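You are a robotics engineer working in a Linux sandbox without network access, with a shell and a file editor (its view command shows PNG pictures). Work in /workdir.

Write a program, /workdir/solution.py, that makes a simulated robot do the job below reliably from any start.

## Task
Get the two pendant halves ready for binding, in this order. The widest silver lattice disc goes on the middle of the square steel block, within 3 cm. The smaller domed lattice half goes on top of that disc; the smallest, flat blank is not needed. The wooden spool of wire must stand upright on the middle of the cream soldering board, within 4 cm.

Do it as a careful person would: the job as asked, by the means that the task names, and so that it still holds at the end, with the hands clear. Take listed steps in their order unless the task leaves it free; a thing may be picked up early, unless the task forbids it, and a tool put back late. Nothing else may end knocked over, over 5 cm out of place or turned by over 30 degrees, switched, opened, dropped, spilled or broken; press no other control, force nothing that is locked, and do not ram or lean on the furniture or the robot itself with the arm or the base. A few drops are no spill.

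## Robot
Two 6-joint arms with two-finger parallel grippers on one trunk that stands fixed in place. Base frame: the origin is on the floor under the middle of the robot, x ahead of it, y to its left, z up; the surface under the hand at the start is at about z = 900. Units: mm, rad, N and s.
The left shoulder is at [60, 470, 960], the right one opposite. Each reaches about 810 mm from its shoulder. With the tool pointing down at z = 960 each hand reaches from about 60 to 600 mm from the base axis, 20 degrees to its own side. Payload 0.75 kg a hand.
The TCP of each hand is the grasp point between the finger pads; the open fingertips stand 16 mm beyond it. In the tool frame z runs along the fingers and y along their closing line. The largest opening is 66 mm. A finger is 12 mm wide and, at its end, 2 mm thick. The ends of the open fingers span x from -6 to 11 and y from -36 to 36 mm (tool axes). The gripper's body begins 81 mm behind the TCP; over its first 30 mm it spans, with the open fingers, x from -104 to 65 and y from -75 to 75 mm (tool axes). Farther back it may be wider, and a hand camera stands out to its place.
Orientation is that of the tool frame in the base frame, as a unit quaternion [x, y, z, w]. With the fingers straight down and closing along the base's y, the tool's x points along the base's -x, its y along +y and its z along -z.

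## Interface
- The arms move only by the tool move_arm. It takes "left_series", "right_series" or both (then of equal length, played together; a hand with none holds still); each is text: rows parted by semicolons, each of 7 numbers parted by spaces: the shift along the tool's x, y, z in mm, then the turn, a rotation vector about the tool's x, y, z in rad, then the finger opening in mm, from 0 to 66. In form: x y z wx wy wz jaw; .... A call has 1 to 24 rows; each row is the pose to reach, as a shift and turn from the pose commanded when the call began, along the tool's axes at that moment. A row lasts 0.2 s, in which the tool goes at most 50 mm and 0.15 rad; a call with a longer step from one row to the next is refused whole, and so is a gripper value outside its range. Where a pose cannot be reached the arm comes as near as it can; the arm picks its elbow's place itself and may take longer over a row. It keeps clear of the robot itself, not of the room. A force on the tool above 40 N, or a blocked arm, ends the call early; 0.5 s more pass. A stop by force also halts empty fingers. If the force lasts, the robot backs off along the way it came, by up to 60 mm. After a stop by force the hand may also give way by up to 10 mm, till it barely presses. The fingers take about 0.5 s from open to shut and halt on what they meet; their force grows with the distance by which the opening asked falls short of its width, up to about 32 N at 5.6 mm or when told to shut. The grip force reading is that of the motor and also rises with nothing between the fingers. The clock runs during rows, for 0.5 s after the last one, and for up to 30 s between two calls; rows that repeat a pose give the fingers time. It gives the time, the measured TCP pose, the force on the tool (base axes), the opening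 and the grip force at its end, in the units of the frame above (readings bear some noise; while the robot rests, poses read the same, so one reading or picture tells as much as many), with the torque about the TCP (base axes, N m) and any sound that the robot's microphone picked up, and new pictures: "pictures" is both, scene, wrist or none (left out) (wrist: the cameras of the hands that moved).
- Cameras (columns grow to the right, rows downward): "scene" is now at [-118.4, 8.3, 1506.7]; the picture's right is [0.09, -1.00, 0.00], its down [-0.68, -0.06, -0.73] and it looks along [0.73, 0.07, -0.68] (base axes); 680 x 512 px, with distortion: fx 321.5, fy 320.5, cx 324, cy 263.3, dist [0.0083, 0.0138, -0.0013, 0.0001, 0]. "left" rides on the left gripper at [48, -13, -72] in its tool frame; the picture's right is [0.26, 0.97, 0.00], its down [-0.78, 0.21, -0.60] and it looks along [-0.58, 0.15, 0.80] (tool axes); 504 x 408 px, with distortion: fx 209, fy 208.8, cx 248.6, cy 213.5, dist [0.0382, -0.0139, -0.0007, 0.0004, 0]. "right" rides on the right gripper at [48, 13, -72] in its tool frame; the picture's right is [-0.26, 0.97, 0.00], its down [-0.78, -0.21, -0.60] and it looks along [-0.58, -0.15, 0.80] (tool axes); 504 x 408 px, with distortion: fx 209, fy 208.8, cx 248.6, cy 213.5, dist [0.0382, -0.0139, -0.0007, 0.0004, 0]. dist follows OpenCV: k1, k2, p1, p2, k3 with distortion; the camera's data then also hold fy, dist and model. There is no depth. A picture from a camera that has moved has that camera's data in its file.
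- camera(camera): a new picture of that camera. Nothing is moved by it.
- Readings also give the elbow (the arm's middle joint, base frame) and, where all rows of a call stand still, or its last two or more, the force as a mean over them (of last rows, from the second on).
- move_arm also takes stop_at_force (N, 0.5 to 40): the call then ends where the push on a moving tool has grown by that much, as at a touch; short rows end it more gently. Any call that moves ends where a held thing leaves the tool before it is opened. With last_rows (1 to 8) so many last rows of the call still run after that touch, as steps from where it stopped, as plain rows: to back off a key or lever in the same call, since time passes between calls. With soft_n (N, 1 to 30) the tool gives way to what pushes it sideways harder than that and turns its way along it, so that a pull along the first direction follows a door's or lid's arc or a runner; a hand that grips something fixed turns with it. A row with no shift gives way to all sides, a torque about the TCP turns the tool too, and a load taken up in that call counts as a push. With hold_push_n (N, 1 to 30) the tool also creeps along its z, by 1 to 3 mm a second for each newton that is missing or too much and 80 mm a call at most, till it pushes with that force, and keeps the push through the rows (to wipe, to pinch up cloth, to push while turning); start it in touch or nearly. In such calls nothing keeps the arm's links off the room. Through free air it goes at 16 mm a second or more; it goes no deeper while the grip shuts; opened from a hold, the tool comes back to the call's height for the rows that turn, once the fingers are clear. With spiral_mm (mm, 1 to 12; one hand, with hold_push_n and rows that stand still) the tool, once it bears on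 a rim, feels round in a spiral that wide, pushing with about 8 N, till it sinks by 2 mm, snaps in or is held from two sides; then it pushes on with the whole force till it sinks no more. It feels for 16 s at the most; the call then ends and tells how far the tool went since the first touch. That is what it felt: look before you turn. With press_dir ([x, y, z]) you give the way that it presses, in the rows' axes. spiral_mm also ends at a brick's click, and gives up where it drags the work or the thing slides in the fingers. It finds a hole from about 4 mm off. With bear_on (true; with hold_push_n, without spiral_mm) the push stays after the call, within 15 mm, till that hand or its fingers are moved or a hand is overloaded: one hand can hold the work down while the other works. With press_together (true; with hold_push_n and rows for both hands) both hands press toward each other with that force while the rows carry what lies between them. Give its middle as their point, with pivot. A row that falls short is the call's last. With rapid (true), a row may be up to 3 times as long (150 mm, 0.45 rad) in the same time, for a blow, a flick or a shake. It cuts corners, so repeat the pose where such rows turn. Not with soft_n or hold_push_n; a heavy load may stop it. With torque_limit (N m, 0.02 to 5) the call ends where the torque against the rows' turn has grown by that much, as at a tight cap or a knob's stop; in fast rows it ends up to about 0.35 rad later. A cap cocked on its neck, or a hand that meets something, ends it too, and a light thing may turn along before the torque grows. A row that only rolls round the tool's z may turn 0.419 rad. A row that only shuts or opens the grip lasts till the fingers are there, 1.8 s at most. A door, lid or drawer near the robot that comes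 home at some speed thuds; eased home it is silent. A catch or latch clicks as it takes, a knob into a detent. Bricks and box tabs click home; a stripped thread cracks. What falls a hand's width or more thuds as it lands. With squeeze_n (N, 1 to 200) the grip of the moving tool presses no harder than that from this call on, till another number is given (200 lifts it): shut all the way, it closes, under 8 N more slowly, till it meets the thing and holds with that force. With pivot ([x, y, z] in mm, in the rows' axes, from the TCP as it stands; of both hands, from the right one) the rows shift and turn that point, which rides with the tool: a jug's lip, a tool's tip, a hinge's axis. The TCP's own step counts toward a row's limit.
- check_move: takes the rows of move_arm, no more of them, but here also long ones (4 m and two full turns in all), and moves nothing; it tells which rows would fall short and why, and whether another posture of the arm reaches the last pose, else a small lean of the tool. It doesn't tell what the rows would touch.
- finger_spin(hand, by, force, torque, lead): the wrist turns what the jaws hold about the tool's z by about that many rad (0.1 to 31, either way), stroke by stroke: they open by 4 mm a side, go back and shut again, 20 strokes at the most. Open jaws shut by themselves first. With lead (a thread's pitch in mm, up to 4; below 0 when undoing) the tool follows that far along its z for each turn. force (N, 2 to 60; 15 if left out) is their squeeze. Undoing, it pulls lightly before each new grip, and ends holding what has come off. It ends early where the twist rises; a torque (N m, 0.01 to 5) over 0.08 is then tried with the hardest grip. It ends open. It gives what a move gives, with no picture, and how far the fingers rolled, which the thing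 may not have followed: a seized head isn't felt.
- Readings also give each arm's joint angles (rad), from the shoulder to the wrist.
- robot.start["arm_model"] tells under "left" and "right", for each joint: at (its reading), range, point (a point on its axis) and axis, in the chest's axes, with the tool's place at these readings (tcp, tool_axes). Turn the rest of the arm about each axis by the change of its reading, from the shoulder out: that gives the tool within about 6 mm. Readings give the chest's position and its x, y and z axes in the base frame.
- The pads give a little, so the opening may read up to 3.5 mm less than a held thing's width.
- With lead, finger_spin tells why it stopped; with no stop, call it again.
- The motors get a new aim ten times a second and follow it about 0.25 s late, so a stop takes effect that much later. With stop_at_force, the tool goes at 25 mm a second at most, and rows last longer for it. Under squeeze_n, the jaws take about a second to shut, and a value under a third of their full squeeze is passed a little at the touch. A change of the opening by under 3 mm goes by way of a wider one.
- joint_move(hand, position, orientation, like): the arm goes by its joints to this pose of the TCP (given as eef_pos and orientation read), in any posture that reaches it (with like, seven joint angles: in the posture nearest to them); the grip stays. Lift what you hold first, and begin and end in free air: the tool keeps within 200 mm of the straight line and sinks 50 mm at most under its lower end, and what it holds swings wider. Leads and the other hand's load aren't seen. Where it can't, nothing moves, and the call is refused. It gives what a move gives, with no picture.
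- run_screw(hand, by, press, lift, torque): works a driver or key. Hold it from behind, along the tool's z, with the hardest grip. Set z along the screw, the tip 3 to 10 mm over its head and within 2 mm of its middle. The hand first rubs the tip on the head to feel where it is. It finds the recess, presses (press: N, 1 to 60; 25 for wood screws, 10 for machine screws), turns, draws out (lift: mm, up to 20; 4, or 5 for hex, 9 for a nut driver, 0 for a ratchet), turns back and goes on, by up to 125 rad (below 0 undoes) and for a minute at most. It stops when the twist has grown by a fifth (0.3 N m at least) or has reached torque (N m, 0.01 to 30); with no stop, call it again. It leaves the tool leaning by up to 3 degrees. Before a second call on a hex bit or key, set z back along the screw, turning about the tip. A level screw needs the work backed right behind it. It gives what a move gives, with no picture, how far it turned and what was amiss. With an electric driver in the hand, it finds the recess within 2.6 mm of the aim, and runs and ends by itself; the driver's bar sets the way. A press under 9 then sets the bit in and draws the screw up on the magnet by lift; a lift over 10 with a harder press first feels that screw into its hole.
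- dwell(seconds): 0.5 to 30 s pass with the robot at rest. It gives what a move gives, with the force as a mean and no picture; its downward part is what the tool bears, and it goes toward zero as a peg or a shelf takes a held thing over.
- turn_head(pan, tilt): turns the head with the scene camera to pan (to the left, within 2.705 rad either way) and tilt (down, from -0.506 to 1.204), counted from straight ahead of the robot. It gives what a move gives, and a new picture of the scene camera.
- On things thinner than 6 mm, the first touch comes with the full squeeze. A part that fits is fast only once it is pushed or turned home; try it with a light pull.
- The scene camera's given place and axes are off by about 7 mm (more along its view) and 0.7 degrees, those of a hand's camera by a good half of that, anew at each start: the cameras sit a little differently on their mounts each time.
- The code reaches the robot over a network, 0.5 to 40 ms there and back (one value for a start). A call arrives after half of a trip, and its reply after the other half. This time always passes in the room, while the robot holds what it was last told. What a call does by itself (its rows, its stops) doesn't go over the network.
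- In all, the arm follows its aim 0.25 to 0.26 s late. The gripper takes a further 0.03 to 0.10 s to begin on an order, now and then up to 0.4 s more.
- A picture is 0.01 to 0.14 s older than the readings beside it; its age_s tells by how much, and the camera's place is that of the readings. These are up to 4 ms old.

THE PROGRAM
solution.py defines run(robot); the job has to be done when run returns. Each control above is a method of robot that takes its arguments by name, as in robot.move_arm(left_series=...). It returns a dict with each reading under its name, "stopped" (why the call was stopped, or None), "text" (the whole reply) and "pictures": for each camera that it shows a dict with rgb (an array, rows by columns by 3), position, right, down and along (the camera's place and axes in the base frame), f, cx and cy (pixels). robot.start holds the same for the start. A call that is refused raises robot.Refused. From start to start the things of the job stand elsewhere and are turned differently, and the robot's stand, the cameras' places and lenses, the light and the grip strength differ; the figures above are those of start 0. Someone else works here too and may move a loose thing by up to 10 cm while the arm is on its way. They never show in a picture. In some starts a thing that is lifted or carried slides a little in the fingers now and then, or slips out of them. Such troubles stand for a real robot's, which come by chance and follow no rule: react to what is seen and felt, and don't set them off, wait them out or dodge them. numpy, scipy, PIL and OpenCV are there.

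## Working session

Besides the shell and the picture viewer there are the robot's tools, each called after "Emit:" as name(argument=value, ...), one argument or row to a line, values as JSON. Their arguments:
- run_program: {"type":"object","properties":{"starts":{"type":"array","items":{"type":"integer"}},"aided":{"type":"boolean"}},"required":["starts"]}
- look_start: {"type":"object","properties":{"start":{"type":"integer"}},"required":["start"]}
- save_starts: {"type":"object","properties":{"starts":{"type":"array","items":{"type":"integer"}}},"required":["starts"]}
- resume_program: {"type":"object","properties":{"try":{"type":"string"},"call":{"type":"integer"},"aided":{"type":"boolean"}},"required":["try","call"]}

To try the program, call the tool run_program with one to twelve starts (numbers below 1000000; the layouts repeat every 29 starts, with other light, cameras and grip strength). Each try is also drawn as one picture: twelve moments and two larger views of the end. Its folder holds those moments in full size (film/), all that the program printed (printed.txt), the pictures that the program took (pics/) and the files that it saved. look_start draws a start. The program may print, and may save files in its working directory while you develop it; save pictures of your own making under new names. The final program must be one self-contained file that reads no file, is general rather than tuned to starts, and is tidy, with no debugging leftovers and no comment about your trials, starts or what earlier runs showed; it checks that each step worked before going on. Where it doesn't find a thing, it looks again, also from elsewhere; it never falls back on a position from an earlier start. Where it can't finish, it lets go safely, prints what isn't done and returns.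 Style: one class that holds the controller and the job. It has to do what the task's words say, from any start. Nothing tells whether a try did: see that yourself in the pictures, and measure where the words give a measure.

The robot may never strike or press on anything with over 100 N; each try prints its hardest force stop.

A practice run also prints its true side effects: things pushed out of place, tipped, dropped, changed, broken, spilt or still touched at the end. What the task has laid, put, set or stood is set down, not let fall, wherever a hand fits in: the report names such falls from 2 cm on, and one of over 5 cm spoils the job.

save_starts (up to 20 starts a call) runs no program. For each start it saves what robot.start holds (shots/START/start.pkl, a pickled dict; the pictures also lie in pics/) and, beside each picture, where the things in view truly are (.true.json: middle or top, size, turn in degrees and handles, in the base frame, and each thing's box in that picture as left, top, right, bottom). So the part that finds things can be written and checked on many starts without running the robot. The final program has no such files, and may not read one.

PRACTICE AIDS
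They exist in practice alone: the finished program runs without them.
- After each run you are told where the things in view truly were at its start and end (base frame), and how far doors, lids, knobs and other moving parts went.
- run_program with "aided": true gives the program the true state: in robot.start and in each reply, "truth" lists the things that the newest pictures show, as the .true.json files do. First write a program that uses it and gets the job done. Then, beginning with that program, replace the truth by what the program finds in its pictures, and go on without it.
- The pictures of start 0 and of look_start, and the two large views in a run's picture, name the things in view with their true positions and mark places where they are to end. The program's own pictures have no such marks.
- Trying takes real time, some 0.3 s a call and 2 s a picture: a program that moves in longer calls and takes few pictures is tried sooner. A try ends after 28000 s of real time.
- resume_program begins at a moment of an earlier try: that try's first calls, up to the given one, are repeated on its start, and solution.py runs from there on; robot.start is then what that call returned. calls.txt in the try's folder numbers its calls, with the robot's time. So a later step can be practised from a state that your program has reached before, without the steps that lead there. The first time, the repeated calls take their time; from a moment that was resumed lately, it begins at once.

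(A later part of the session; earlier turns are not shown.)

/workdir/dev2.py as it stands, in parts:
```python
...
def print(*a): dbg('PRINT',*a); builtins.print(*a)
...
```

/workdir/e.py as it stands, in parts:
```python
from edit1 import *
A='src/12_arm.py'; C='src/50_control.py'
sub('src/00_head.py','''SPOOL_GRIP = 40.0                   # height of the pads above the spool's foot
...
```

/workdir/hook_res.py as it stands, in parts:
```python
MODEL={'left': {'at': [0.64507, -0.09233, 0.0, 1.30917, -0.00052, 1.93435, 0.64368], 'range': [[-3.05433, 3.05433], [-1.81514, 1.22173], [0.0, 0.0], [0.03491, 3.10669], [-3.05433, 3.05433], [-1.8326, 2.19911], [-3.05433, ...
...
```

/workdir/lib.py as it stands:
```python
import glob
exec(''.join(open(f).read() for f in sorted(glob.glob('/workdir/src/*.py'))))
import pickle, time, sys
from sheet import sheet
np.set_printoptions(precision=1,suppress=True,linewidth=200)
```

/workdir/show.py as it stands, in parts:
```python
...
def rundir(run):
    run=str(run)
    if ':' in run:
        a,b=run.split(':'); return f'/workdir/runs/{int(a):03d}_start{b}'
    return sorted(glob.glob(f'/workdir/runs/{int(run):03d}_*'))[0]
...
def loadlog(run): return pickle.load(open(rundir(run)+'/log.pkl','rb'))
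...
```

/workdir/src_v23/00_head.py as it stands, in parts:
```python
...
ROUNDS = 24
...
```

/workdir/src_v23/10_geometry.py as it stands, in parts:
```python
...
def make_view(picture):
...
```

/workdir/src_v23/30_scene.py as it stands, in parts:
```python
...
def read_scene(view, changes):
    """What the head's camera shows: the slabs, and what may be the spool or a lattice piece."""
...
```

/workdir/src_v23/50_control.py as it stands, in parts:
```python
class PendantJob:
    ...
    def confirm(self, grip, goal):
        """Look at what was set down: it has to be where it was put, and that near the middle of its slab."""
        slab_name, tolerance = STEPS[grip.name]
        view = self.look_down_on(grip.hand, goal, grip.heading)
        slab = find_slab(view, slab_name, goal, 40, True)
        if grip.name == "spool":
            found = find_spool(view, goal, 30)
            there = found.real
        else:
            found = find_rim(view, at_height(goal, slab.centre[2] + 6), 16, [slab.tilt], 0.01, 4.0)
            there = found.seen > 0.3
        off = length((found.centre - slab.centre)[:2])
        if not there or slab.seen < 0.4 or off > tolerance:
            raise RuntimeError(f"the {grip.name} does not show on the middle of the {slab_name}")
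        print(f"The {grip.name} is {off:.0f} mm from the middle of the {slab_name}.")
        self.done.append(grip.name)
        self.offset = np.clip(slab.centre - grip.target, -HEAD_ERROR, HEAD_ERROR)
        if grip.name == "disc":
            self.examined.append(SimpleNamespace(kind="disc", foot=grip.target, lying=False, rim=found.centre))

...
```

Emit:
run_program(
  starts=[220,221,222,223,224,225,226,227,228,229,230,242],
)

```text
start 220: the program ran to its end; ended at 193 s after 129 calls; force stops 0; side effects: none; picture: runs/041_start220/film.png
truly, at the start (base frame, mm): part-formed pendant half middle [436.0, 149.0, 902.0], turned -59.0 degrees; steel bench block top [559.0, 1.0, 920.0], turned -52.0 degrees; finished pendant half middle [289.0, -74.0, 904.0], turned 160.0 degrees; binding wire spool middle [621.0, -184.0, 925.0], turned -137.0 degrees; soldering board top [301.0, -270.0, 914.0], turned -96.0 degrees; soldering board middle [301.0, -270.0, 907.0], turned -94.0 degrees; steel bench block middle [559.0, 1.0, 910.0], turned -46.0 degrees; silver ring middle [493.0, -363.0, 906.0], turned -90.0 degrees; silver ring middle [485.0, -387.0, 906.0], turned -90.0 degrees; silver ring middle [517.0, -363.0, 906.0], turned -90.0 degrees; parts dish middle [505.0, -380.0, 909.0], turned -90.0 degrees; medium doming die middle [560.0, 220.0, 926.0], turned -90.0 degrees; silver ring middle [505.0, -401.0, 906.0], turned -90.0 degrees; silver ring middle [525.0, -387.0, 906.0], turned -90.0 degrees; hand file middle [580.0, -375.0, 911.0], turned -86.0 degrees; pendant blank middle [515.0, -490.0, 901.0], turned -90.0 degrees
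truly, at the end (base frame, mm): part-formed pendant half middle [561.0, -3.0, 922.0], turned -53.0 degrees; steel bench block top [559.0, 1.0, 920.0], turned -52.0 degrees; finished pendant half middle [562.0, -5.0, 926.0], turned -176.0 degrees; binding wire spool middle [297.0, -269.0, 939.0], turned -123.0 degrees; soldering board top [301.0, -270.0, 914.0], turned -96.0 degrees; gas knob middle [510.0, -610.0, 1056.0], turned to 0.0 degrees (shut 0.0, open 90.0); spark button middle [501.0, -584.0, 1025.0], slid to -0.0 (shut 0.0, open 5.0); butane torch middle [516.0, -626.0, 972.0], turned -70.0 degrees; nail brush middle [512.0, -850.0, 917.0], turned -90.0 degrees; smallest ball punch middle [560.0, 624.0, 950.0], turned -90.0 degrees; slim ball punch middle [560.0, 572.0, 951.0], turned -90.0 degrees; smaller ball punch middle [560.0, 520.0, 952.0], turned -90.0 degrees; pendant blank middle [515.0, -490.0, 901.0], turned -90.0 degrees
truly, parts that move: gas knob turns from 0 (shut) to 90 (open) degrees: 0 at the start, 0 to 0 on the way, 0 at the end; spark button slides from 0 (shut) to 5 (open) mm: -0 at the start, -0 to -0 on the way, -0 at the end; chain-nose pliers handle turns from 0 (shut) to 28 (open) degrees: 0 at the start, 0 to 0 on the way, 0 at the end
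Trouble: the disc is no longer under the hand.
The disc is 5 mm from the middle of the block.
The dome is 9 mm from the middle of the block.
The spool is 4 mm from the middle of the board.
The job is done.

start 221: the program ran to its end; ended at 309 s after 158 calls; force stops 0; side effects: none; picture: runs/041_start221/film.png
truly, at the start (base frame, mm): part-formed pendant half middle [411.0, 43.0, 902.0], turned -28.0 degrees; steel bench block top [574.0, 145.0, 920.0], turned 145.0 degrees; finished pendant half middle [343.0, 33.0, 904.0], turned 70.0 degrees; binding wire spool middle [537.0, -53.0, 925.0], turned 113.0 degrees; soldering board top [369.0, -197.0, 914.0], turned -148.0 degrees; soldering board middle [369.0, -197.0, 907.0], turned -146.0 degrees; steel bench block middle [574.0, 145.0, 910.0], turned 151.0 degrees; medium doming die middle [560.0, 270.0, 926.0], turned -90.0 degrees; silver ring middle [543.0, -343.0, 906.0], turned -90.0 degrees; silver ring middle [535.0, -367.0, 906.0], turned -90.0 degrees; silver ring middle [567.0, -343.0, 906.0], turned -90.0 degrees; parts dish middle [555.0, -360.0, 909.0], turned -90.0 degrees; silver ring middle [555.0, -381.0, 906.0], turned -90.0 degrees; hand file middle [630.0, -355.0, 911.0], turned -86.0 degrees
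truly, at the end (base frame, mm): part-formed pendant half middle [577.0, 144.0, 922.0], turned 22.0 degrees; steel bench block top [574.0, 145.0, 920.0], turned 145.0 degrees; finished pendant half middle [576.0, 143.0, 926.0], turned 89.0 degrees; binding wire spool middle [362.0, -191.0, 939.0], turned 116.0 degrees; soldering board top [369.0, -197.0, 914.0], turned -148.0 degrees; nail brush middle [512.0, -800.0, 917.0], turned -90.0 degrees; gas knob middle [560.0, -590.0, 1056.0], turned to 0.0 degrees (shut 0.0, open 90.0); spark button middle [551.0, -565.0, 1025.0], slid to -0.0 (shut 0.0, open 5.0); smallest ball punch middle [560.0, 674.0, 950.0], turned -90.0 degrees; slim ball punch middle [560.0, 622.0, 951.0], turned -90.0 degrees; butane torch middle [566.0, -606.0, 972.0], turned -70.0 degrees; smaller ball punch middle [560.0, 570.0, 952.0], turned -90.0 degrees; punch rack middle [560.0, 570.0, 920.0], turned -90.0 degrees; small ball punch middle [560.0, 518.0, 953.0], turned -90.0 degrees
truly, parts that move: gas knob turns from 0 (shut) to 90 (open) degrees: 0 at the start, 0 to 0 on the way, 0 at the end; spark button slides from 0 (shut) to 5 (open) mm: -0 at the start, -0 to -0 on the way, -0 at the end; chain-nose pliers handle turns from 0 (shut) to 28 (open) degrees: 0 at the start, 0 to 0 on the way, 0 at the end; kitchen scale tare button slides from 0 (shut) to 2 (open) mm: -0 at the start, -0 to -0 on the way, -0 at the end
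The disc is 3 mm from the middle of the block.
Trouble: looking for the dome at [ 578. -456.] showed blank.
Trouble: looking for the dome at [694. 564.] showed nothing.
Trouble: looking for the dome at [599. 159.] showed nothing.
Trouble: looking for the dome at [598. 163.] showed disc.
Trouble: looking for the dome at [696. 564.] showed nothing.
Trouble: looking for the dome at [694. 564.] showed nothing.
Trouble: looking for the dome at [698. 562.] showed nothing.
The dome is 2 mm from the middle of the block.
The spool is 8 mm from the middle of the board.
The job is done.

start 222: the program ran to its end; ended at 162 s after 111 calls; force stops 0; side effects: none; picture: runs/041_start222/film.png
truly, at the start (base frame, mm): part-formed pendant half middle [247.0, 268.0, 902.0], turned -86.0 degrees; steel bench block top [494.0, 85.0, 920.0], turned -135.0 degrees; finished pendant half middle [264.0, 21.0, 904.0], turned 146.0 degrees; binding wire spool middle [562.0, -27.0, 925.0], turned -177.0 degrees; soldering board top [333.0, -158.0, 914.0], turned -103.0 degrees; soldering board middle [333.0, -158.0, 907.0], turned -101.0 degrees; steel bench block middle [494.0, 85.0, 910.0], turned -129.0 degrees; medium doming die middle [560.0, 270.0, 926.0], turned -90.0 degrees; silver ring middle [448.0, -313.0, 906.0], turned -90.0 degrees; silver ring middle [472.0, -313.0, 906.0], turned -90.0 degrees; silver ring middle [440.0, -337.0, 906.0], turned -90.0 degrees; parts dish middle [460.0, -330.0, 909.0], turned -90.0 degrees; hand file middle [535.0, -325.0, 911.0], turned -86.0 degrees; silver ring middle [480.0, -337.0, 906.0], turned -90.0 degrees; silver ring middle [460.0, -351.0, 906.0], turned -90.0 degrees; medium ball punch middle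 [560.0, 466.0, 955.0], turned -90.0 degrees
truly, at the end (base frame, mm): part-formed pendant half middle [496.0, 81.0, 922.0], turned -77.0 degrees; steel bench block top [494.0, 85.0, 920.0], turned -135.0 degrees; finished pendant half middle [496.0, 78.0, 926.0], turned 170.0 degrees; binding wire spool middle [331.0, -157.0, 939.0], turned -171.0 degrees; soldering board top [333.0, -158.0, 914.0], turned -103.0 degrees; gas knob middle [465.0, -560.0, 1056.0], turned to 0.0 degrees (shut 0.0, open 90.0); spark button middle [456.0, -534.0, 1025.0], slid to -0.0 (shut 0.0, open 5.0); butane torch middle [471.0, -576.0, 972.0], turned -70.0 degrees; nail brush middle [512.0, -800.0, 917.0], turned -90.0 degrees; smallest ball punch middle [560.0, 674.0, 950.0], turned -90.0 degrees; slim ball punch middle [560.0, 622.0, 951.0], turned -90.0 degrees; smaller ball punch middle [560.0, 570.0, 952.0], turned -90.0 degrees; punch rack middle [560.0, 570.0, 920.0], turned -90.0 degrees; small ball punch middle [560.0, 518.0, 953.0], turned -90.0 degrees; pendant blank middle [470.0, -440.0, 901.0], turned -90.0 degrees
truly, parts that move: gas knob turns from 0 (shut) to 90 (open) degrees: 0 at the start, 0 to 0 on the way, 0 at the end; spark button slides from 0 (shut) to 5 (open) mm: -0 at the start, -0 to -0 on the way, -0 at the end; chain-nose pliers handle turns from 0 (shut) to 28 (open) degrees: 0 at the start, 0 to 0 on the way, 0 at the end
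The disc is 5 mm from the middle of the block.
The dome is 16 mm from the middle of the block.
The spool is 2 mm from the middle of the board.
The job is done.

start 223: the program ran to its end; ended at 217 s after 138 calls; force stops 0; side effects: none; picture: runs/041_start223/film.png
truly, at the start (base frame, mm): part-formed pendant half middle [416.0, 237.0, 902.0], turned 22.0 degrees; steel bench block top [535.0, 240.0, 920.0], turned 90.0 degrees; finished pendant half middle [403.0, 308.0, 904.0], turned 49.0 degrees; binding wire spool middle [637.0, 205.0, 925.0], turned 12.0 degrees; soldering board top [441.0, 12.0, 914.0], turned -156.0 degrees; medium doming die middle [560.0, 370.0, 926.0], turned -90.0 degrees; medium ball punch middle [560.0, 566.0, 955.0], turned -90.0 degrees; gas knob middle [560.0, -409.0, 1056.0], turned to 0.0 degrees (shut 0.0, open 90.0); steel bench block middle [535.0, 240.0, 910.0], turned 96.0 degrees; spark button middle [551.0, -383.0, 1025.0], slid to -0.0 (shut 0.0, open 5.0); small ball punch middle [560.0, 618.0, 953.0], turned -90.0 degrees; butane torch middle [566.0, -425.0, 972.0], turned -70.0 degrees; smaller ball punch middle [560.0, 670.0, 952.0], turned -90.0 degrees; punch rack middle [560.0, 670.0, 920.0], turned -90.0 degrees; slim ball punch middle [560.0, 722.0, 951.0], turned -90.0 degrees; nail brush middle [512.0, -700.0, 917.0], turned -90.0 degrees
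truly, at the end (base frame, mm): part-formed pendant half middle [538.0, 239.0, 922.0], turned 28.0 degrees; steel bench block top [535.0, 240.0, 920.0], turned 90.0 degrees; finished pendant half middle [539.0, 237.0, 926.0], turned 48.0 degrees; binding wire spool middle [439.0, 9.0, 939.0], turned -12.0 degrees; soldering board top [441.0, 12.0, 914.0], turned -156.0 degrees; nail brush middle [512.0, -700.0, 917.0], turned -90.0 degrees; slim ball punch middle [560.0, 722.0, 951.0], turned -90.0 degrees; smaller ball punch middle [560.0, 670.0, 952.0], turned -90.0 degrees; smallest ball punch middle [560.0, 774.0, 950.0], turned -90.0 degrees; small ball punch middle [560.0, 618.0, 953.0], turned -90.0 degrees; punch rack middle [560.0, 670.0, 920.0], turned -90.0 degrees; medium ball punch middle [560.0, 566.0, 955.0], turned -90.0 degrees
truly, parts that move: gas knob turns from 0 (shut) to 90 (open) degrees: 0 at the start, 0 to 0 on the way, 0 at the end; spark button slides from 0 (shut) to 5 (open) mm: -0 at the start, -0 to -0 on the way, -0 at the end; chain-nose pliers handle turns from 0 (shut) to 28 (open) degrees: 0 at the start, 0 to 0 on the way, 0 at the end; sweeps drawer slides from 0 (shut) to 260 (open) mm: 0 at the start, 0 to 0 on the way, 0 at the end
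Trouble: looking for the disc at [420. 244.] showed nothing.
Trouble: looking for the disc at [456. 402.] showed dome.
Trouble: looking for the disc at [ 566. -290.] showed blank.
The disc is 3 mm from the middle of the block.
The dome is 11 mm from the middle of the block.
The spool is 2 mm from the middle of the board.
The job is done.

start 224: the program ran to its end; ended at 163 s after 114 calls; force stops 0; side effects: none; picture: runs/041_start224/film.png
truly, at the start (base frame, mm): part-formed pendant half middle [266.0, 319.0, 902.0], turned -103.0 degrees; steel bench block top [567.0, 184.0, 920.0], turned -175.0 degrees; finished pendant half middle [280.0, 185.0, 904.0], turned 132.0 degrees; binding wire spool middle [495.0, 13.0, 925.0], turned 117.0 degrees; soldering board top [313.0, -8.0, 914.0], turned 41.0 degrees; gas knob middle [560.0, -453.0, 1056.0], turned to 0.0 degrees (shut 0.0, open 90.0); spark button middle [551.0, -427.0, 1025.0], slid to -0.0 (shut 0.0, open 5.0); butane torch middle [566.0, -469.0, 972.0], turned -70.0 degrees; soldering board middle [313.0, -8.0, 907.0], turned 43.0 degrees; medium doming die middle [560.0, 320.0, 926.0], turned -90.0 degrees; steel bench block middle [567.0, 184.0, 910.0], turned -169.0 degrees; pendant blank middle [565.0, -333.0, 901.0], turned -90.0 degrees; nail brush middle [512.0, -750.0, 917.0], turned -90.0 degrees; parts dish middle [555.0, -223.0, 909.0], turned -90.0 degrees
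truly, at the end (base frame, mm): part-formed pendant half middle [570.0, 182.0, 922.0], turned -98.0 degrees; steel bench block top [567.0, 184.0, 920.0], turned -175.0 degrees; finished pendant half middle [569.0, 183.0, 926.0], turned 153.0 degrees; binding wire spool middle [313.0, -12.0, 939.0], turned 102.0 degrees; soldering board top [313.0, -8.0, 914.0], turned 41.0 degrees; nail brush middle [512.0, -750.0, 917.0], turned -90.0 degrees; smallest ball punch middle [560.0, 724.0, 950.0], turned -90.0 degrees; slim ball punch middle [560.0, 672.0, 951.0], turned -90.0 degrees; smaller ball punch middle [560.0, 620.0, 952.0], turned -90.0 degrees; small ball punch middle [560.0, 568.0, 953.0], turned -90.0 degrees; punch rack middle [560.0, 620.0, 920.0], turned -90.0 degrees; medium ball punch middle [560.0, 516.0, 955.0], turned -90.0 degrees; gas knob middle [560.0, -453.0, 1056.0], turned to 0.0 degrees (shut 0.0, open 90.0)
truly, parts that move: gas knob turns from 0 (shut) to 90 (open) degrees: 0 at the start, 0 to 0 on the way, 0 at the end; spark button slides from 0 (shut) to 5 (open) mm: -0 at the start, -0 to -0 on the way, -0 at the end; chain-nose pliers handle turns from 0 (shut) to 28 (open) degrees: 0 at the start, 0 to 0 on the way, 0 at the end
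The disc is 3 mm from the middle of the block.
The dome is 1 mm from the middle of the block.
The spool is 4 mm from the middle of the board.
The job is done.

start 225: the program ran to its end; ended at 164 s after 113 calls; force stops 0; side effects: none; picture: runs/041_start225/film.png
truly, at the start (base frame, mm): part-formed pendant half middle [451.0, 202.0, 902.0], turned 8.0 degrees; steel bench block top [606.0, 137.0, 920.0], turned -9.0 degrees; finished pendant half middle [310.0, 96.0, 904.0], turned 4.0 degrees; binding wire spool middle [594.0, -2.0, 925.0], turned 33.0 degrees; soldering board top [380.0, -243.0, 914.0], turned 46.0 degrees; soldering board middle [380.0, -243.0, 907.0], turned 48.0 degrees; steel bench block middle [606.0, 137.0, 910.0], turned -3.0 degrees; medium doming die middle [610.0, 320.0, 926.0], turned -90.0 degrees; silver ring middle [593.0, -299.0, 906.0], turned -90.0 degrees; silver ring middle [585.0, -323.0, 906.0], turned -90.0 degrees; parts dish middle [605.0, -316.0, 909.0], turned -90.0 degrees; silver ring middle [617.0, -299.0, 906.0], turned -90.0 degrees
truly, at the end (base frame, mm): part-formed pendant half middle [607.0, 137.0, 922.0], turned 24.0 degrees; steel bench block top [605.0, 136.0, 920.0], turned -9.0 degrees; finished pendant half middle [606.0, 135.0, 926.0], turned 17.0 degrees; binding wire spool middle [378.0, -244.0, 939.0], turned 10.0 degrees; soldering board top [380.0, -243.0, 914.0], turned 46.0 degrees; nail brush middle [562.0, -750.0, 917.0], turned -90.0 degrees; smallest ball punch middle [610.0, 724.0, 950.0], turned -90.0 degrees; slim ball punch middle [610.0, 672.0, 951.0], turned -90.0 degrees; gas knob middle [610.0, -546.0, 1056.0], turned to 0.0 degrees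 (shut 0.0, open 90.0); smaller ball punch middle [610.0, 620.0, 952.0], turned -90.0 degrees; spark button middle [601.0, -521.0, 1025.0], slid to -0.0 (shut 0.0, open 5.0)
truly, parts that move: gas knob turns from 0 (shut) to 90 (open) degrees: 0 at the start, 0 to 0 on the way, 0 at the end; spark button slides from 0 (shut) to 5 (open) mm: -0 at the start, -0 to -0 on the way, -0 at the end; chain-nose pliers handle turns from 0 (shut) to 28 (open) degrees: 0 at the start, 0 to 0 on the way, 0 at the end
The disc is 4 mm from the middle of the block.
The dome is 5 mm from the middle of the block.
The spool is 2 mm from the middle of the board.
The job is done.

start 226: the program ran to its end; ended at 513 s after 265 calls; force stops 71, the hardest at 40 N; side effects: none; picture: runs/041_start226/film.png
truly, at the start (base frame, mm): part-formed pendant half middle [335.0, 153.0, 902.0], turned -178.0 degrees; steel bench block top [563.0, 192.0, 920.0], turned -14.0 degrees; finished pendant half middle [379.0, 62.0, 904.0], turned -80.0 degrees; binding wire spool middle [628.0, -28.0, 925.0], turned 42.0 degrees; soldering board top [352.0, -102.0, 914.0], turned -16.0 degrees; soldering board middle [352.0, -102.0, 907.0], turned -14.0 degrees; steel bench block middle [563.0, 192.0, 910.0], turned -8.0 degrees; medium doming die middle [560.0, 320.0, 926.0], turned -90.0 degrees; silver ring middle [578.0, -263.0, 906.0], turned -90.0 degrees; silver ring middle [570.0, -287.0, 906.0], turned -90.0 degrees; parts dish middle [590.0, -280.0, 909.0], turned -90.0 degrees; silver ring middle [602.0, -263.0, 906.0], turned -90.0 degrees; silver ring middle [590.0, -301.0, 906.0], turned -90.0 degrees; silver ring middle [610.0, -286.0, 906.0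], turned -90.0 degrees
truly, at the end (base frame, mm): part-formed pendant half middle [565.0, 190.0, 922.0], turned -149.0 degrees; steel bench block top [563.0, 192.0, 920.0], turned -14.0 degrees; finished pendant half middle [567.0, 193.0, 926.0], turned -58.0 degrees; binding wire spool middle [704.0, 0.0, 925.0], turned 41.0 degrees; soldering board top [352.0, -102.0, 914.0], turned -16.0 degrees; chain-nose pliers handle middle [736.0, 105.0, 904.0], turned to 0.0 degrees (shut 0.0, open 28.0); chain-nose pliers middle [764.0, 104.0, 905.0], turned -76.0 degrees; blued steel bar middle [736.0, 159.0, 907.0], turned 89.0 degrees; large doming die middle [850.0, 50.0, 937.0], turned -90.0 degrees; swage block middle [782.0, 179.0, 926.0], turned 173.0 degrees; steel bench block middle [563.0, 192.0, 910.0], turned -8.0 degrees; large ball punch middle [889.0, -17.0, 916.0], turned -41.0 degrees; hand file middle [665.0, -275.0, 911.0], turned -86.0 degrees; largest ball punch middle [873.0, 182.0, 925.0], turned -27.0 degrees; medium doming die middle [560.0, 320.0, 926.0], turned -90.0 degrees; bench hammer middle [959.0, 217.0, 910.0], turned -90.0 degrees
truly, parts that move: gas knob turns from 0 (shut) to 90 (open) degrees: 0 at the start, 0 to 0 on the way, 0 at the end; chain-nose pliers handle turns from 0 (shut) to 28 (open) degrees: 0 at the start, 0 to 0 on the way, 0 at the end; spark button slides from 0 (shut) to 5 (open) mm: -0 at the start, -0 to -0 on the way, -0 at the end
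ped in row 4 (left hand): the force on the tool passed its limit at 40 N (the readings are from after the stop); the commanded pose is now the measured one.
Trouble: stopped in row 7 (left hand): the force on the tool passed its limit at 40 N (the readings are from after the stop); the commanded pose is now the measured one.
Trouble: stopped in row 6 (left hand): the force on the tool passed its limit at 40 N (the readings are from after the stop); the commanded pose is now the measured one.
Trouble: stopped in row 4 (left hand): the force on the tool passed its limit at 40 N (the readings are from after the stop); the commanded pose is now the measured one.
Trouble: stopped in row 5 (left hand): the force on the tool passed its limit at 40 N (the readings are from after the stop); the commanded pose is now the measured one.
Trouble: stopped in row 6 (left hand): the force on the tool passed its limit at 40 N (the readings are from after the stop); the commanded pose is now the measured one.
Trouble: stopped in row 6 (left hand): the force on the tool passed its limit at 40 N (the readings are from after the stop); the commanded pose is now the measured one.
Trouble: the fingers do not reach around the spool.
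Trouble: stopped in row 13 (left hand): the force on the tool passed its limit at 40 N (the readings are from after the stop); the commanded pose is now the measured one.
Trouble: stopped in row 6 (left hand): the force on the tool passed its limit at 40 N (the readings are from after the stop); the commanded pose is now the measured one.
Trouble: stopped in row 7 (left hand): the force on the tool passed its limit at 40 N (the readings are from after the stop); the commanded pose is now the measured one.
Trouble: stopped in row 5 (left hand): the force on the tool passed its limit at 40 N (the readings are from after the stop); the commanded pose is now the measured one.
Trouble: stopped in row 7 (left hand): the force on the tool passed its limit at 40 N (the readings are from after the stop); the commanded pose is now the measured one.
Trouble: stopped in row 6 (left hand): the force on the tool passed its limit at 40 N (the readings are from after the stop); the commanded pose is now the measured one.
Trouble: the fingers do not reach around the spool.
Trouble: stopped in row 6 (left hand): the force on the tool passed its limit at 40 N (the readings are from after the stop); the commanded pose is now the measured one.
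Not done: placing the spool

start 227: the program ran to its end; ended at 153 s after 107 calls; force stops 0; side effects: none; picture: runs/041_start227/film.png
truly, at the start (base frame, mm): part-formed pendant half middle [411.0, 320.0, 902.0], turned 68.0 degrees; steel bench block top [566.0, 192.0, 920.0], turned 122.0 degrees; finished pendant half middle [302.0, 168.0, 904.0], turned 26.0 degrees; binding wire spool middle [497.0, 1.0, 925.0], turned 162.0 degrees; soldering board top [319.0, 25.0, 914.0], turned 25.0 degrees; gas knob middle [502.0, -460.0, 1056.0], turned to 0.0 degrees (shut 0.0, open 90.0); spark button middle [493.0, -434.0, 1025.0], slid to -0.0 (shut 0.0, open 5.0); medium doming die middle [560.0, 370.0, 926.0], turned -90.0 degrees; butane torch middle [508.0, -476.0, 972.0], turned -70.0 degrees; steel bench block middle [566.0, 192.0, 910.0], turned 128.0 degrees; soldering board middle [319.0, 25.0, 907.0], turned 27.0 degrees; pendant blank middle [507.0, -340.0, 901.0], turned -90.0 degrees; medium ball punch middle [560.0, 566.0, 955.0], turned -90.0 degrees; silver ring middle [477.0, -237.0, 906.0], turned -90.0 degrees; nail brush middle [512.0, -700.0, 917.0], turned -90.0 degrees; small ball punch middle [560.0, 618.0, 953.0], turned -90.0 degrees
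truly, at the end (base frame, mm): part-formed pendant half middle [569.0, 192.0, 922.0], turned 65.0 degrees; steel bench block top [566.0, 192.0, 920.0], turned 122.0 degrees; finished pendant half middle [569.0, 187.0, 927.0], turned 50.0 degrees; binding wire spool middle [321.0, 20.0, 939.0], turned 152.0 degrees; soldering board top [319.0, 25.0, 914.0], turned 25.0 degrees; nail brush middle [512.0, -700.0, 917.0], turned -90.0 degrees; slim ball punch middle [560.0, 722.0, 951.0], turned -90.0 degrees; gas knob middle [502.0, -460.0, 1056.0], turned to 0.0 degrees (shut 0.0, open 90.0); smaller ball punch middle [560.0, 670.0, 952.0], turned -90.0 degrees; smallest ball punch middle [560.0, 774.0, 950.0], turned -90.0 degrees; small ball punch middle [560.0, 618.0, 953.0], turned -90.0 degrees; spark button middle [493.0, -434.0, 1025.0], slid to -0.0 (shut 0.0, open 5.0); punch rack middle [560.0, 670.0, 920.0], turned -90.0 degrees; medium ball punch middle [560.0, 566.0, 955.0], turned -90.0 degrees; butane torch middle [508.0, -476.0, 972.0], turned -70.0 degrees
truly, parts that move: gas knob turns from 0 (shut) to 90 (open) degrees: 0 at the start, 0 to 0 on the way, 0 at the end; spark button slides from 0 (shut) to 5 (open) mm: -0 at the start, -0 to -0 on the way, -0 at the end; chain-nose pliers handle turns from 0 (shut) to 28 (open) degrees: 0 at the start, 0 to 0 on the way, 0 at the end
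The disc is 4 mm from the middle of the block.
The dome is 18 mm from the middle of the block.
The spool is 4 mm from the middle of the board.
The job is done.

start 228: the program ran to its end; ended at 151 s after 105 calls; force stops 0; side effects: none; picture: runs/041_start228/film.png
truly, at the start (base frame, mm): part-formed pendant half middle [469.0, 105.0, 902.0], turned 93.0 degrees; steel bench block top [587.0, 90.0, 920.0], turned 154.0 degrees; finished pendant half middle [332.0, 92.0, 904.0], turned -179.0 degrees; binding wire spool middle [583.0, -88.0, 925.0], turned 138.0 degrees; soldering board top [370.0, -131.0, 914.0], turned -159.0 degrees; soldering board middle [370.0, -131.0, 907.0], turned -157.0 degrees; steel bench block middle [587.0, 90.0, 910.0], turned 160.0 degrees; silver ring middle [593.0, -230.0, 906.0], turned -90.0 degrees; silver ring middle [585.0, -254.0, 906.0], turned -90.0 degrees; parts dish middle [605.0, -247.0, 909.0], turned -90.0 degrees; silver ring middle [617.0, -230.0, 906.0], turned -90.0 degrees; silver ring middle [605.0, -268.0, 906.0], turned -90.0 degrees; silver ring middle [625.0, -254.0, 906.0], turned -90.0 degrees; medium doming die middle [610.0, 320.0, 926.0], turned -90.0 degrees
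truly, at the end (base frame, mm): part-formed pendant half middle [587.0, 88.0, 922.0], turned 109.0 degrees; steel bench block top [587.0, 90.0, 920.0], turned 154.0 degrees; finished pendant half middle [587.0, 88.0, 926.0], turned -161.0 degrees; binding wire spool middle [371.0, -133.0, 939.0], turned 149.0 degrees; soldering board top [370.0, -131.0, 914.0], turned -159.0 degrees; nail brush middle [562.0, -750.0, 917.0], turned -90.0 degrees; smallest ball punch middle [610.0, 724.0, 950.0], turned -90.0 degrees; slim ball punch middle [610.0, 672.0, 951.0], turned -90.0 degrees
truly, parts that move: chain-nose pliers handle turns from 0 (shut) to 28 (open) degrees: 0 at the start, 0 to 0 on the way, 0 at the end; spark button slides from 0 (shut) to 5 (open) mm: -0 at the start, -0 to -0 on the way, -0 at the end; gas knob turns from 0 (shut) to 90 (open) degrees: 0 at the start, 0 to 0 on the way, 0 at the end
The disc is 1 mm from the middle of the block.
The dome is 2 mm from the middle of the block.
The spool is 2 mm from the middle of the board.
The job is done.

start 229: the program ran to its end; ended at 156 s after 107 calls; force stops 0; side effects: none; picture: runs/041_start229/film.png
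truly, at the start (base frame, mm): part-formed pendant half middle [385.0, 296.0, 902.0], turned 103.0 degrees; steel bench block top [536.0, 179.0, 920.0], turned -56.0 degrees; finished pendant half middle [332.0, 99.0, 904.0], turned 53.0 degrees; binding wire spool middle [605.0, -66.0, 925.0], turned -41.0 degrees; soldering board top [301.0, -183.0, 914.0], turned -82.0 degrees; soldering board middle [301.0, -183.0, 907.0], turned -80.0 degrees; steel bench block middle [536.0, 179.0, 910.0], turned -50.0 degrees; silver ring middle [478.0, -263.0, 906.0], turned -90.0 degrees; silver ring middle [470.0, -287.0, 906.0], turned -90.0 degrees; silver ring middle [502.0, -263.0, 906.0], turned -90.0 degrees; parts dish middle [490.0, -280.0, 909.0], turned -90.0 degrees; silver ring middle [490.0, -301.0, 906.0], turned -90.0 degrees; silver ring middle [510.0, -287.0, 906.0], turned -90.0 degrees; hand file middle [565.0, -275.0, 911.0], turned -86.0 degrees; medium doming die middle [560.0, 320.0, 926.0], turned -90.0 degrees
truly, at the end (base frame, mm): part-formed pendant half middle [539.0, 176.0, 922.0], turned 91.0 degrees; steel bench block top [536.0, 179.0, 920.0], turned -56.0 degrees; finished pendant half middle [540.0, 174.0, 926.0], turned 75.0 degrees; binding wire spool middle [297.0, -184.0, 939.0], turned -25.0 degrees; soldering board top [301.0, -183.0, 914.0], turned -82.0 degrees; gas knob middle [495.0, -510.0, 1056.0], turned to 0.0 degrees (shut 0.0, open 90.0); nail brush middle [512.0, -750.0, 917.0], turned -90.0 degrees; spark button middle [486.0, -484.0, 1025.0], slid to -0.0 (shut 0.0, open 5.0); smallest ball punch middle [560.0, 724.0, 950.0], turned -90.0 degrees; butane torch middle [501.0, -526.0, 972.0], turned -70.0 degrees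; slim ball punch middle [560.0, 672.0, 951.0], turned -90.0 degrees; smaller ball punch middle [560.0, 620.0, 952.0], turned -90.0 degrees; small ball punch middle [560.0, 568.0, 953.0], turned -90.0 degrees; punch rack middle [560.0, 620.0, 920.0], turned -90.0 degrees; medium ball punch middle [560.0, 516.0, 955.0], turned -90.0 degrees
truly, parts that move: gas knob turns from 0 (shut) to 90 (open) degrees: 0 at the start, 0 to 0 on the way, 0 at the end; spark button slides from 0 (shut) to 5 (open) mm: -0 at the start, -0 to -0 on the way, -0 at the end; chain-nose pliers handle turns from 0 (shut) to 28 (open) degrees: 0 at the start, 0 to 0 on the way, 0 at the end
The disc is 4 mm from the middle of the block.
The dome is 9 mm from the middle of the block.
The spool is 4 mm from the middle of the board.
The job is done.

start 230: the program ran to its end; ended at 162 s after 116 calls; force stops 0; side effects: none; picture: runs/041_start230/film.png
truly, at the start (base frame, mm): part-formed pendant half middle [368.0, 298.0, 902.0], turned 170.0 degrees; steel bench block top [517.0, 162.0, 920.0], turned -101.0 degrees; finished pendant half middle [267.0, 83.0, 904.0], turned 149.0 degrees; binding wire spool middle [564.0, 43.0, 925.0], turned -61.0 degrees; soldering board top [363.0, -75.0, 914.0], turned -65.0 degrees; soldering board middle [363.0, -75.0, 907.0], turned -63.0 degrees; medium doming die middle [560.0, 320.0, 926.0], turned -90.0 degrees; steel bench block middle [517.0, 162.0, 910.0], turned -95.0 degrees; medium ball punch middle [560.0, 516.0, 955.0], turned -90.0 degrees; small ball punch middle [560.0, 568.0, 953.0], turned -90.0 degrees; silver ring middle [499.0, -263.0, 906.0], turned -90.0 degrees; silver ring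 middle [491.0, -287.0, 906.0], turned -90.0 degrees; parts dish middle [511.0, -280.0, 909.0], turned -90.0 degrees; smaller ball punch middle [560.0, 620.0, 952.0], turned -90.0 degrees; hand file middle [586.0, -275.0, 911.0], turned -86.0 degrees; punch rack middle [560.0, 620.0, 920.0], turned -90.0 degrees
truly, at the end (base frame, mm): part-formed pendant half middle [518.0, 160.0, 922.0], turned 165.0 degrees; steel bench block top [517.0, 162.0, 920.0], turned -100.0 degrees; finished pendant half middle [519.0, 159.0, 926.0], turned -179.0 degrees; binding wire spool middle [363.0, -76.0, 939.0], turned -82.0 degrees; soldering board top [363.0, -75.0, 914.0], turned -65.0 degrees; nail brush middle [512.0, -750.0, 917.0], turned -90.0 degrees; gas knob middle [516.0, -510.0, 1056.0], turned to 0.0 degrees (shut 0.0, open 90.0); smallest ball punch middle [560.0, 724.0, 950.0], turned -90.0 degrees; slim ball punch middle [560.0, 672.0, 951.0], turned -90.0 degrees; spark button middle [507.0, -484.0, 1025.0], slid to -0.0 (shut 0.0, open 5.0); smaller ball punch middle [560.0, 620.0, 952.0], turned -90.0 degrees; butane torch middle [522.0, -526.0, 972.0], turned -70.0 degrees; small ball punch middle [560.0, 568.0, 953.0], turned -90.0 degrees; punch rack middle [560.0, 620.0, 920.0], turned -90.0 degrees; medium ball punch middle [560.0, 516.0, 955.0], turned -90.0 degrees
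truly, parts that move: gas knob turns from 0 (shut) to 90 (open) degrees: 0 at the start, 0 to 0 on the way, 0 at the end; spark button slides from 0 (shut) to 5 (open) mm: -0 at the start, -0 to -0 on the way, -0 at the end; chain-nose pliers handle turns from 0 (shut) to 28 (open) degrees: 0 at the start, 0 to 0 on the way, 0 at the end
The disc is 2 mm from the middle of the block.
The dome is 10 mm from the middle of the block.
The spool is 1 mm from the middle of the board.
The job is done.

start 242: the program ran to its end; ended at 202 s after 138 calls; force stops 0; side effects: none; picture: runs/041_start242/film.png
truly, at the start (base frame, mm): part-formed pendant half middle [309.0, 283.0, 902.0], turned -152.0 degrees; steel bench block top [620.0, 168.0, 920.0], turned 80.0 degrees; finished pendant half middle [311.0, 2.0, 904.0], turned -97.0 degrees; binding wire spool middle [529.0, 27.0, 925.0], turned -143.0 degrees; soldering board top [361.0, -136.0, 914.0], turned -174.0 degrees; soldering board middle [361.0, -136.0, 907.0], turned -172.0 degrees; steel bench block middle [620.0, 168.0, 910.0], turned 86.0 degrees; medium doming die middle [560.0, 370.0, 926.0], turned -90.0 degrees; silver ring middle [543.0, -257.0, 906.0], turned -90.0 degrees; silver ring middle [535.0, -281.0, 906.0], turned -90.0 degrees; silver ring middle [567.0, -257.0, 906.0], turned -90.0 degrees; parts dish middle [555.0, -274.0, 909.0], turned -90.0 degrees; silver ring middle [555.0, -295.0, 906.0], turned -90.0 degrees; silver ring middle [575.0, -280.0, 906.0], turned -90.0 degrees; hand file middle [630.0, -269.0, 911.0], turned -86.0 degrees
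truly, at the end (base frame, mm): part-formed pendant half middle [619.0, 166.0, 922.0], turned -137.0 degrees; steel bench block top [620.0, 168.0, 920.0], turned 80.0 degrees; finished pendant half middle [616.0, 163.0, 927.0], turned -73.0 degrees; binding wire spool middle [362.0, -140.0, 939.0], turned -168.0 degrees; soldering board top [361.0, -136.0, 914.0], turned -174.0 degrees; nail brush middle [512.0, -700.0, 917.0], turned -90.0 degrees; slim ball punch middle [560.0, 722.0, 951.0], turned -90.0 degrees; smaller ball punch middle [560.0, 670.0, 952.0], turned -90.0 degrees; smallest ball punch middle [560.0, 774.0, 950.0], turned -90.0 degrees; small ball punch middle [560.0, 618.0, 953.0], turned -90.0 degrees; punch rack middle [560.0, 670.0, 920.0], turned -90.0 degrees; medium ball punch middle [560.0, 566.0, 955.0], turned -90.0 degrees; gas knob middle [560.0, -504.0, 1056.0], turned to 0.0 degrees (shut 0.0, open 90.0); spark button middle [551.0, -478.0, 1025.0], slid to -0.0 (shut 0.0, open 5.0); butane torch middle [566.0, -520.0, 972.0], turned -70.0 degrees
truly, parts that move: gas knob turns from 0 (shut) to 90 (open) degrees: 0 at the start, 0 to 0 on the way, 0 at the end; spark button slides from 0 (shut) to 5 (open) mm: -0 at the start, -0 to -0 on the way, -0 at the end; chain-nose pliers handle turns from 0 (shut) to 28 (open) degrees: 0 at the start, 0 to 0 on the way, 0 at the end
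The disc is 2 mm from the middle of the block.
Trouble: stopped in row 11 (left hand): the held thing left the tool; the commanded pose is now the measured one.
The dome is 11 mm from the middle of the block.
The spool is 3 mm from the middle of the board.
The job is done.
```

View /workdir/runs/041_start226/film.png

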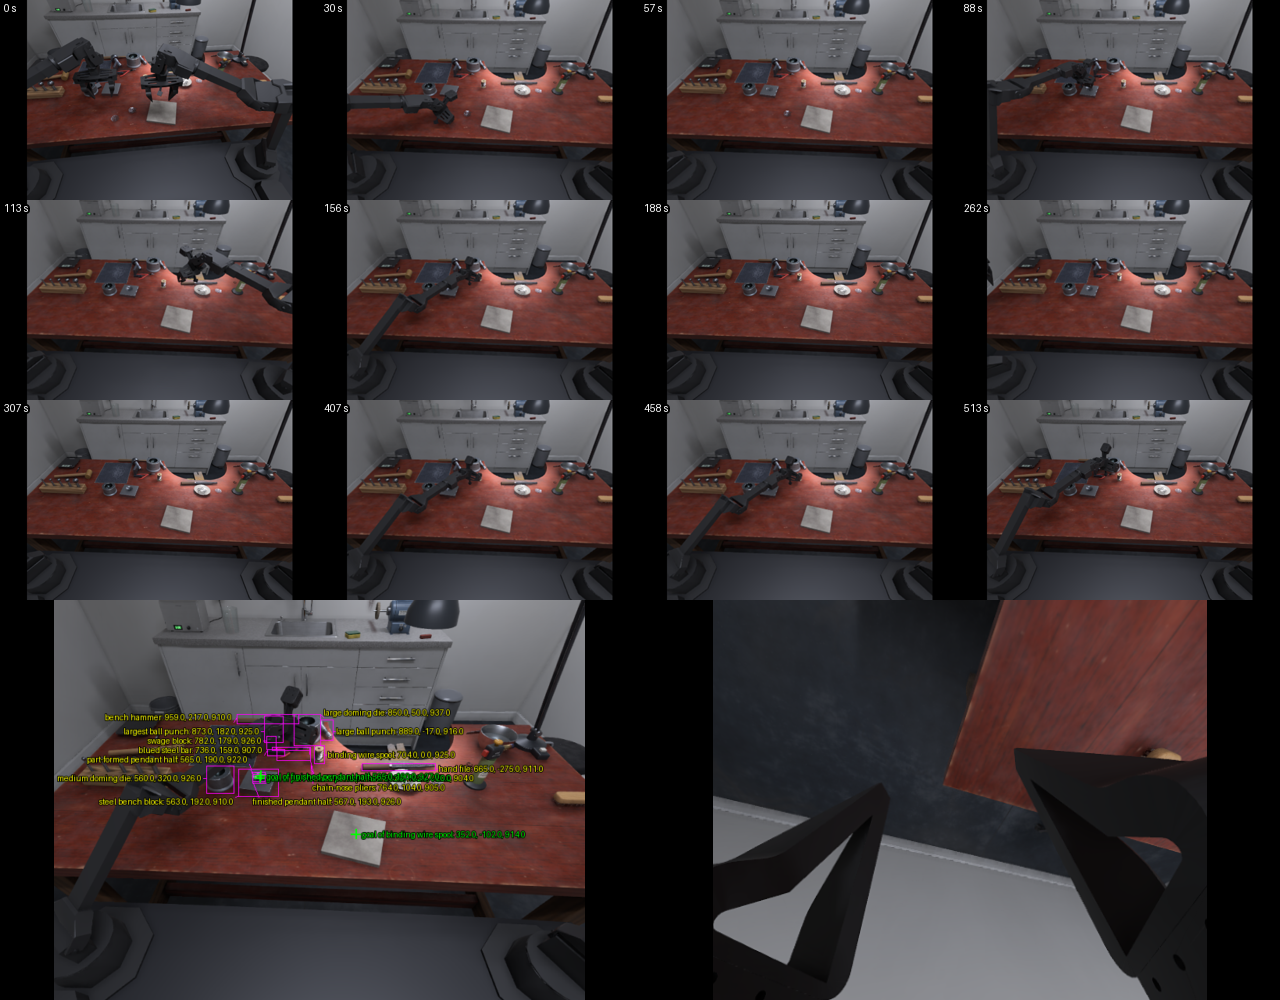

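```bash
cd /workdir && cut -c1-75 runs/041_start226/printed.txt | head -9; grep -n turn_head runs/041_start226/calls.txt | head -6 | tr '\n' ' '; ls runs/041_start221/pics | grep png | tr '\n' ' '; cat > t73.py <<'EOF'
from show import *
import json
def load(r,n):
    p=json.load(open(f'{rundir(r)}/pics/{n}.json')); p['rgb']=cv2.imread(f'{rundir(r)}/pics/{n}.png')[...,::-1]; return make_view(p)
if __name__=='__main__':
  for f in sorted(glob.glob(rundir('41:221')+'/pics/*scene.png'))[1:10]:
    n=f.split('/')[-1][:-4]; S=read_scene(load('41:221',n),[]); print(n,' '.join(f'{t.foot.astype(int)}{"+" if t.clear else "-"}{t.rank:.1f}' for t in S.lattices))
EOF
python3 t73.py
```

```text
The disc is 3 mm from the middle of the block.
The dome is 3 mm from the middle of the block.
Trouble: the fingers, 0 mm apart, do not hold the spool.
Trouble: the fingers do not reach around the spool.
Trouble: stopped in row 6 (left hand): the force on the tool passed its lim
Trouble: stopped in row 1 (left hand): the force on the tool passed its lim
Trouble: stopped in row 7 (left hand): the force on the tool passed its lim
Trouble: the fingers do not reach around the spool.
Trouble: stopped in row 6 (left hand): the force on the tool passed its lim
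3:3 11.3 s turn_head 38:38 58.2 s turn_head 74:74 105.0 s turn_head 89:89 135.5 s turn_head 108:108 188.1 s turn_head 127:127 229.2 s turn_head 000_left.png 000_right.png 000_scene.png 004_scene.png 007_left.png 009_left.png 011_left.png 023_left.png 027_left.png 046_left.png 049_scene.png 053_right.png 056_right.png 061_scene.png 065_left.png 069_scene.png 072_left.png 075_scene.png 078_left.png 080_left.png 085_scene.png 089_left.png 093_scene.png 097_left.png 100_scene.png 103_left.png 107_scene.png 109_left.png 111_left.png 114_left.png 125_left.png 127_left.png 144_left.png 146_scene.png 149_right.png 151_right.png 159_right.png 184_right.png 186_scene.png 004_scene [696 564 900]+6.3 [360  48 900]+4.2 [426  62 900]+4.4 [ 578 -456  900]+5.5
049_scene [696 564 900]+6.3 [362  48 900]+4.1 [ 578 -456  900]+5.5 [595 163 920]+4.7
061_scene [694 564 900]+6.2 [356  52 900]+4.2 [ 570 -450  900]+5.4 [592 165 920]+4.7
069_scene [364  46 900]+4.2 [698 562 900]+6.3 [ 580 -460  900]+5.6 [598 158 920]+4.7
075_scene [694 562 900]+6.2 [362  48 900]+4.2 [ 582 -458  900]+5.6 [598 162 920]+4.7
085_scene [696 564 900]+6.3 [360  48 900]+4.2 [ 578 -456  900]+5.5 [597 163 920]+4.7
093_scene [694 564 900]+6.2 [356  52 900]+4.2 [ 570 -450  900]+5.4 [589 165 920]+4.7
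100_scene [362  46 900]+4.3 [698 562 900]+6.3 [ 580 -460  900]+5.6 [596 158 920]+4.7
107_scene [694 562 900]+6.2 [362  48 900]+4.2 [ 582 -458  900]+5.6 [600 170 920]+4.9
```

```bash
cd /workdir && python3 - <<'EOF'
p='src/50_control.py'; s=open(p).read()
s=s.replace('''        if grip.name == "disc":
            self.examined.append(''','''        self.examined = [seen for seen in self.examined if seen.kind != grip.name]
        if grip.name == "disc":
            self.examined.append(''')
open(p,'w').write(s)
EOF
bash build.sh; python3 - <<'EOF'
from show import *
L=loadlog('38:197')
open('hook_res.py','w').write(f'''MODEL={L[0][2]["arm_model"]!r}
_run=run
def run(robot):
    robot.start.setdefault('arm_model',MODEL); _run(robot)
def hook(j,R):
    global ROUNDS; ROUNDS=3
    j.done=['disc','dome']; j.offset=np.array([0.,0,0])
''')
EOF
bash build.sh dev2.py hook_res.py
```

```text
unused [] long []
missing attrs [] unused methods []
unused ['NAMES', 'hook'] long []
missing attrs [] unused methods []
```

Emit:
resume_program(
  try="041_start226",
  call=89,
  aided=true,
)

```text
start 226: the program ran to its end; ended at 251 s after 65 calls; force stops 14, the hardest at 40 N; side effects: none; picture: runs/042_start226/film.png
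truly, at the start (base frame, mm): part-formed pendant half middle [335.0, 153.0, 902.0], turned -178.0 degrees; steel bench block top [563.0, 192.0, 920.0], turned -14.0 degrees; finished pendant half middle [379.0, 62.0, 904.0], turned -80.0 degrees; binding wire spool middle [628.0, -28.0, 925.0], turned 42.0 degrees; soldering board top [352.0, -102.0, 914.0], turned -16.0 degrees; soldering board middle [352.0, -102.0, 907.0], turned -14.0 degrees; steel bench block middle [563.0, 192.0, 910.0], turned -8.0 degrees; medium doming die middle [560.0, 320.0, 926.0], turned -90.0 degrees; silver ring middle [578.0, -263.0, 906.0], turned -90.0 degrees; silver ring middle [570.0, -287.0, 906.0], turned -90.0 degrees; parts dish middle [590.0, -280.0, 909.0], turned -90.0 degrees; silver ring middle [602.0, -263.0, 906.0], turned -90.0 degrees; silver ring middle [590.0, -301.0, 906.0], turned -90.0 degrees; silver ring middle [610.0, -286.0, 906.0], turned -90.0 degrees
truly, at the end (base frame, mm): part-formed pendant half middle [565.0, 190.0, 922.0], turned -149.0 degrees; steel bench block top [563.0, 192.0, 920.0], turned -14.0 degrees; finished pendant half middle [567.0, 193.0, 926.0], turned -58.0 degrees; binding wire spool middle [696.0, 15.0, 925.0], turned 30.0 degrees; soldering board top [352.0, -102.0, 914.0], turned -16.0 degrees; chain-nose pliers handle middle [736.0, 105.0, 904.0], turned to 0.0 degrees (shut 0.0, open 28.0); chain-nose pliers middle [764.0, 104.0, 905.0], turned -76.0 degrees; blued steel bar middle [736.0, 159.0, 907.0], turned 89.0 degrees; large doming die middle [850.0, 50.0, 937.0], turned -90.0 degrees; steel bench block middle [563.0, 192.0, 910.0], turned -8.0 degrees; large ball punch middle [889.0, -17.0, 916.0], turned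 -41.0 degrees; hand file middle [665.0, -275.0, 911.0], turned -86.0 degrees; largest ball punch middle [873.0, 182.0, 925.0], turned -27.0 degrees; bench hammer middle [959.0, 217.0, 910.0], turned -90.0 degrees; silver ring middle [602.0, -263.0, 906.0], turned -90.0 degrees; silver ring middle [578.0, -263.0, 906.0], turned -90.0 degrees
truly, parts that move: gas knob turns from 0 (shut) to 90 (open) degrees: 0 at the start, 0 to 0 on the way, 0 at the end; chain-nose pliers handle turns from 0 (shut) to 28 (open) degrees: 0 at the start, 0 to 0 on the way, 0 at the end; spark button slides from 0 (shut) to 5 (open) mm: -0 at the start, -0 to -0 on the way, -0 at the end
Trouble: stopped in row 6 (left hand): the force on the tool passed its limit at 40 N (the readings are from after the stop); the commanded pose is now the measured one.
Trouble: stopped in row 5 (left hand): the force on the tool passed its limit at 40 N (the readings are from after the stop); the commanded pose is now the measured one.
Trouble: the fingers, 0 mm apart, do not hold the spool.
Trouble: stopped in row 8 (left hand): the force on the tool passed its limit at 40 N (the readings are from after the stop); the commanded pose is now the measured one.
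Trouble: stopped in row 5 (left hand): the force on the tool passed its limit at 40 N (the readings are from after the stop); the commanded pose is now the measured one.
Not done: placing the spool
```

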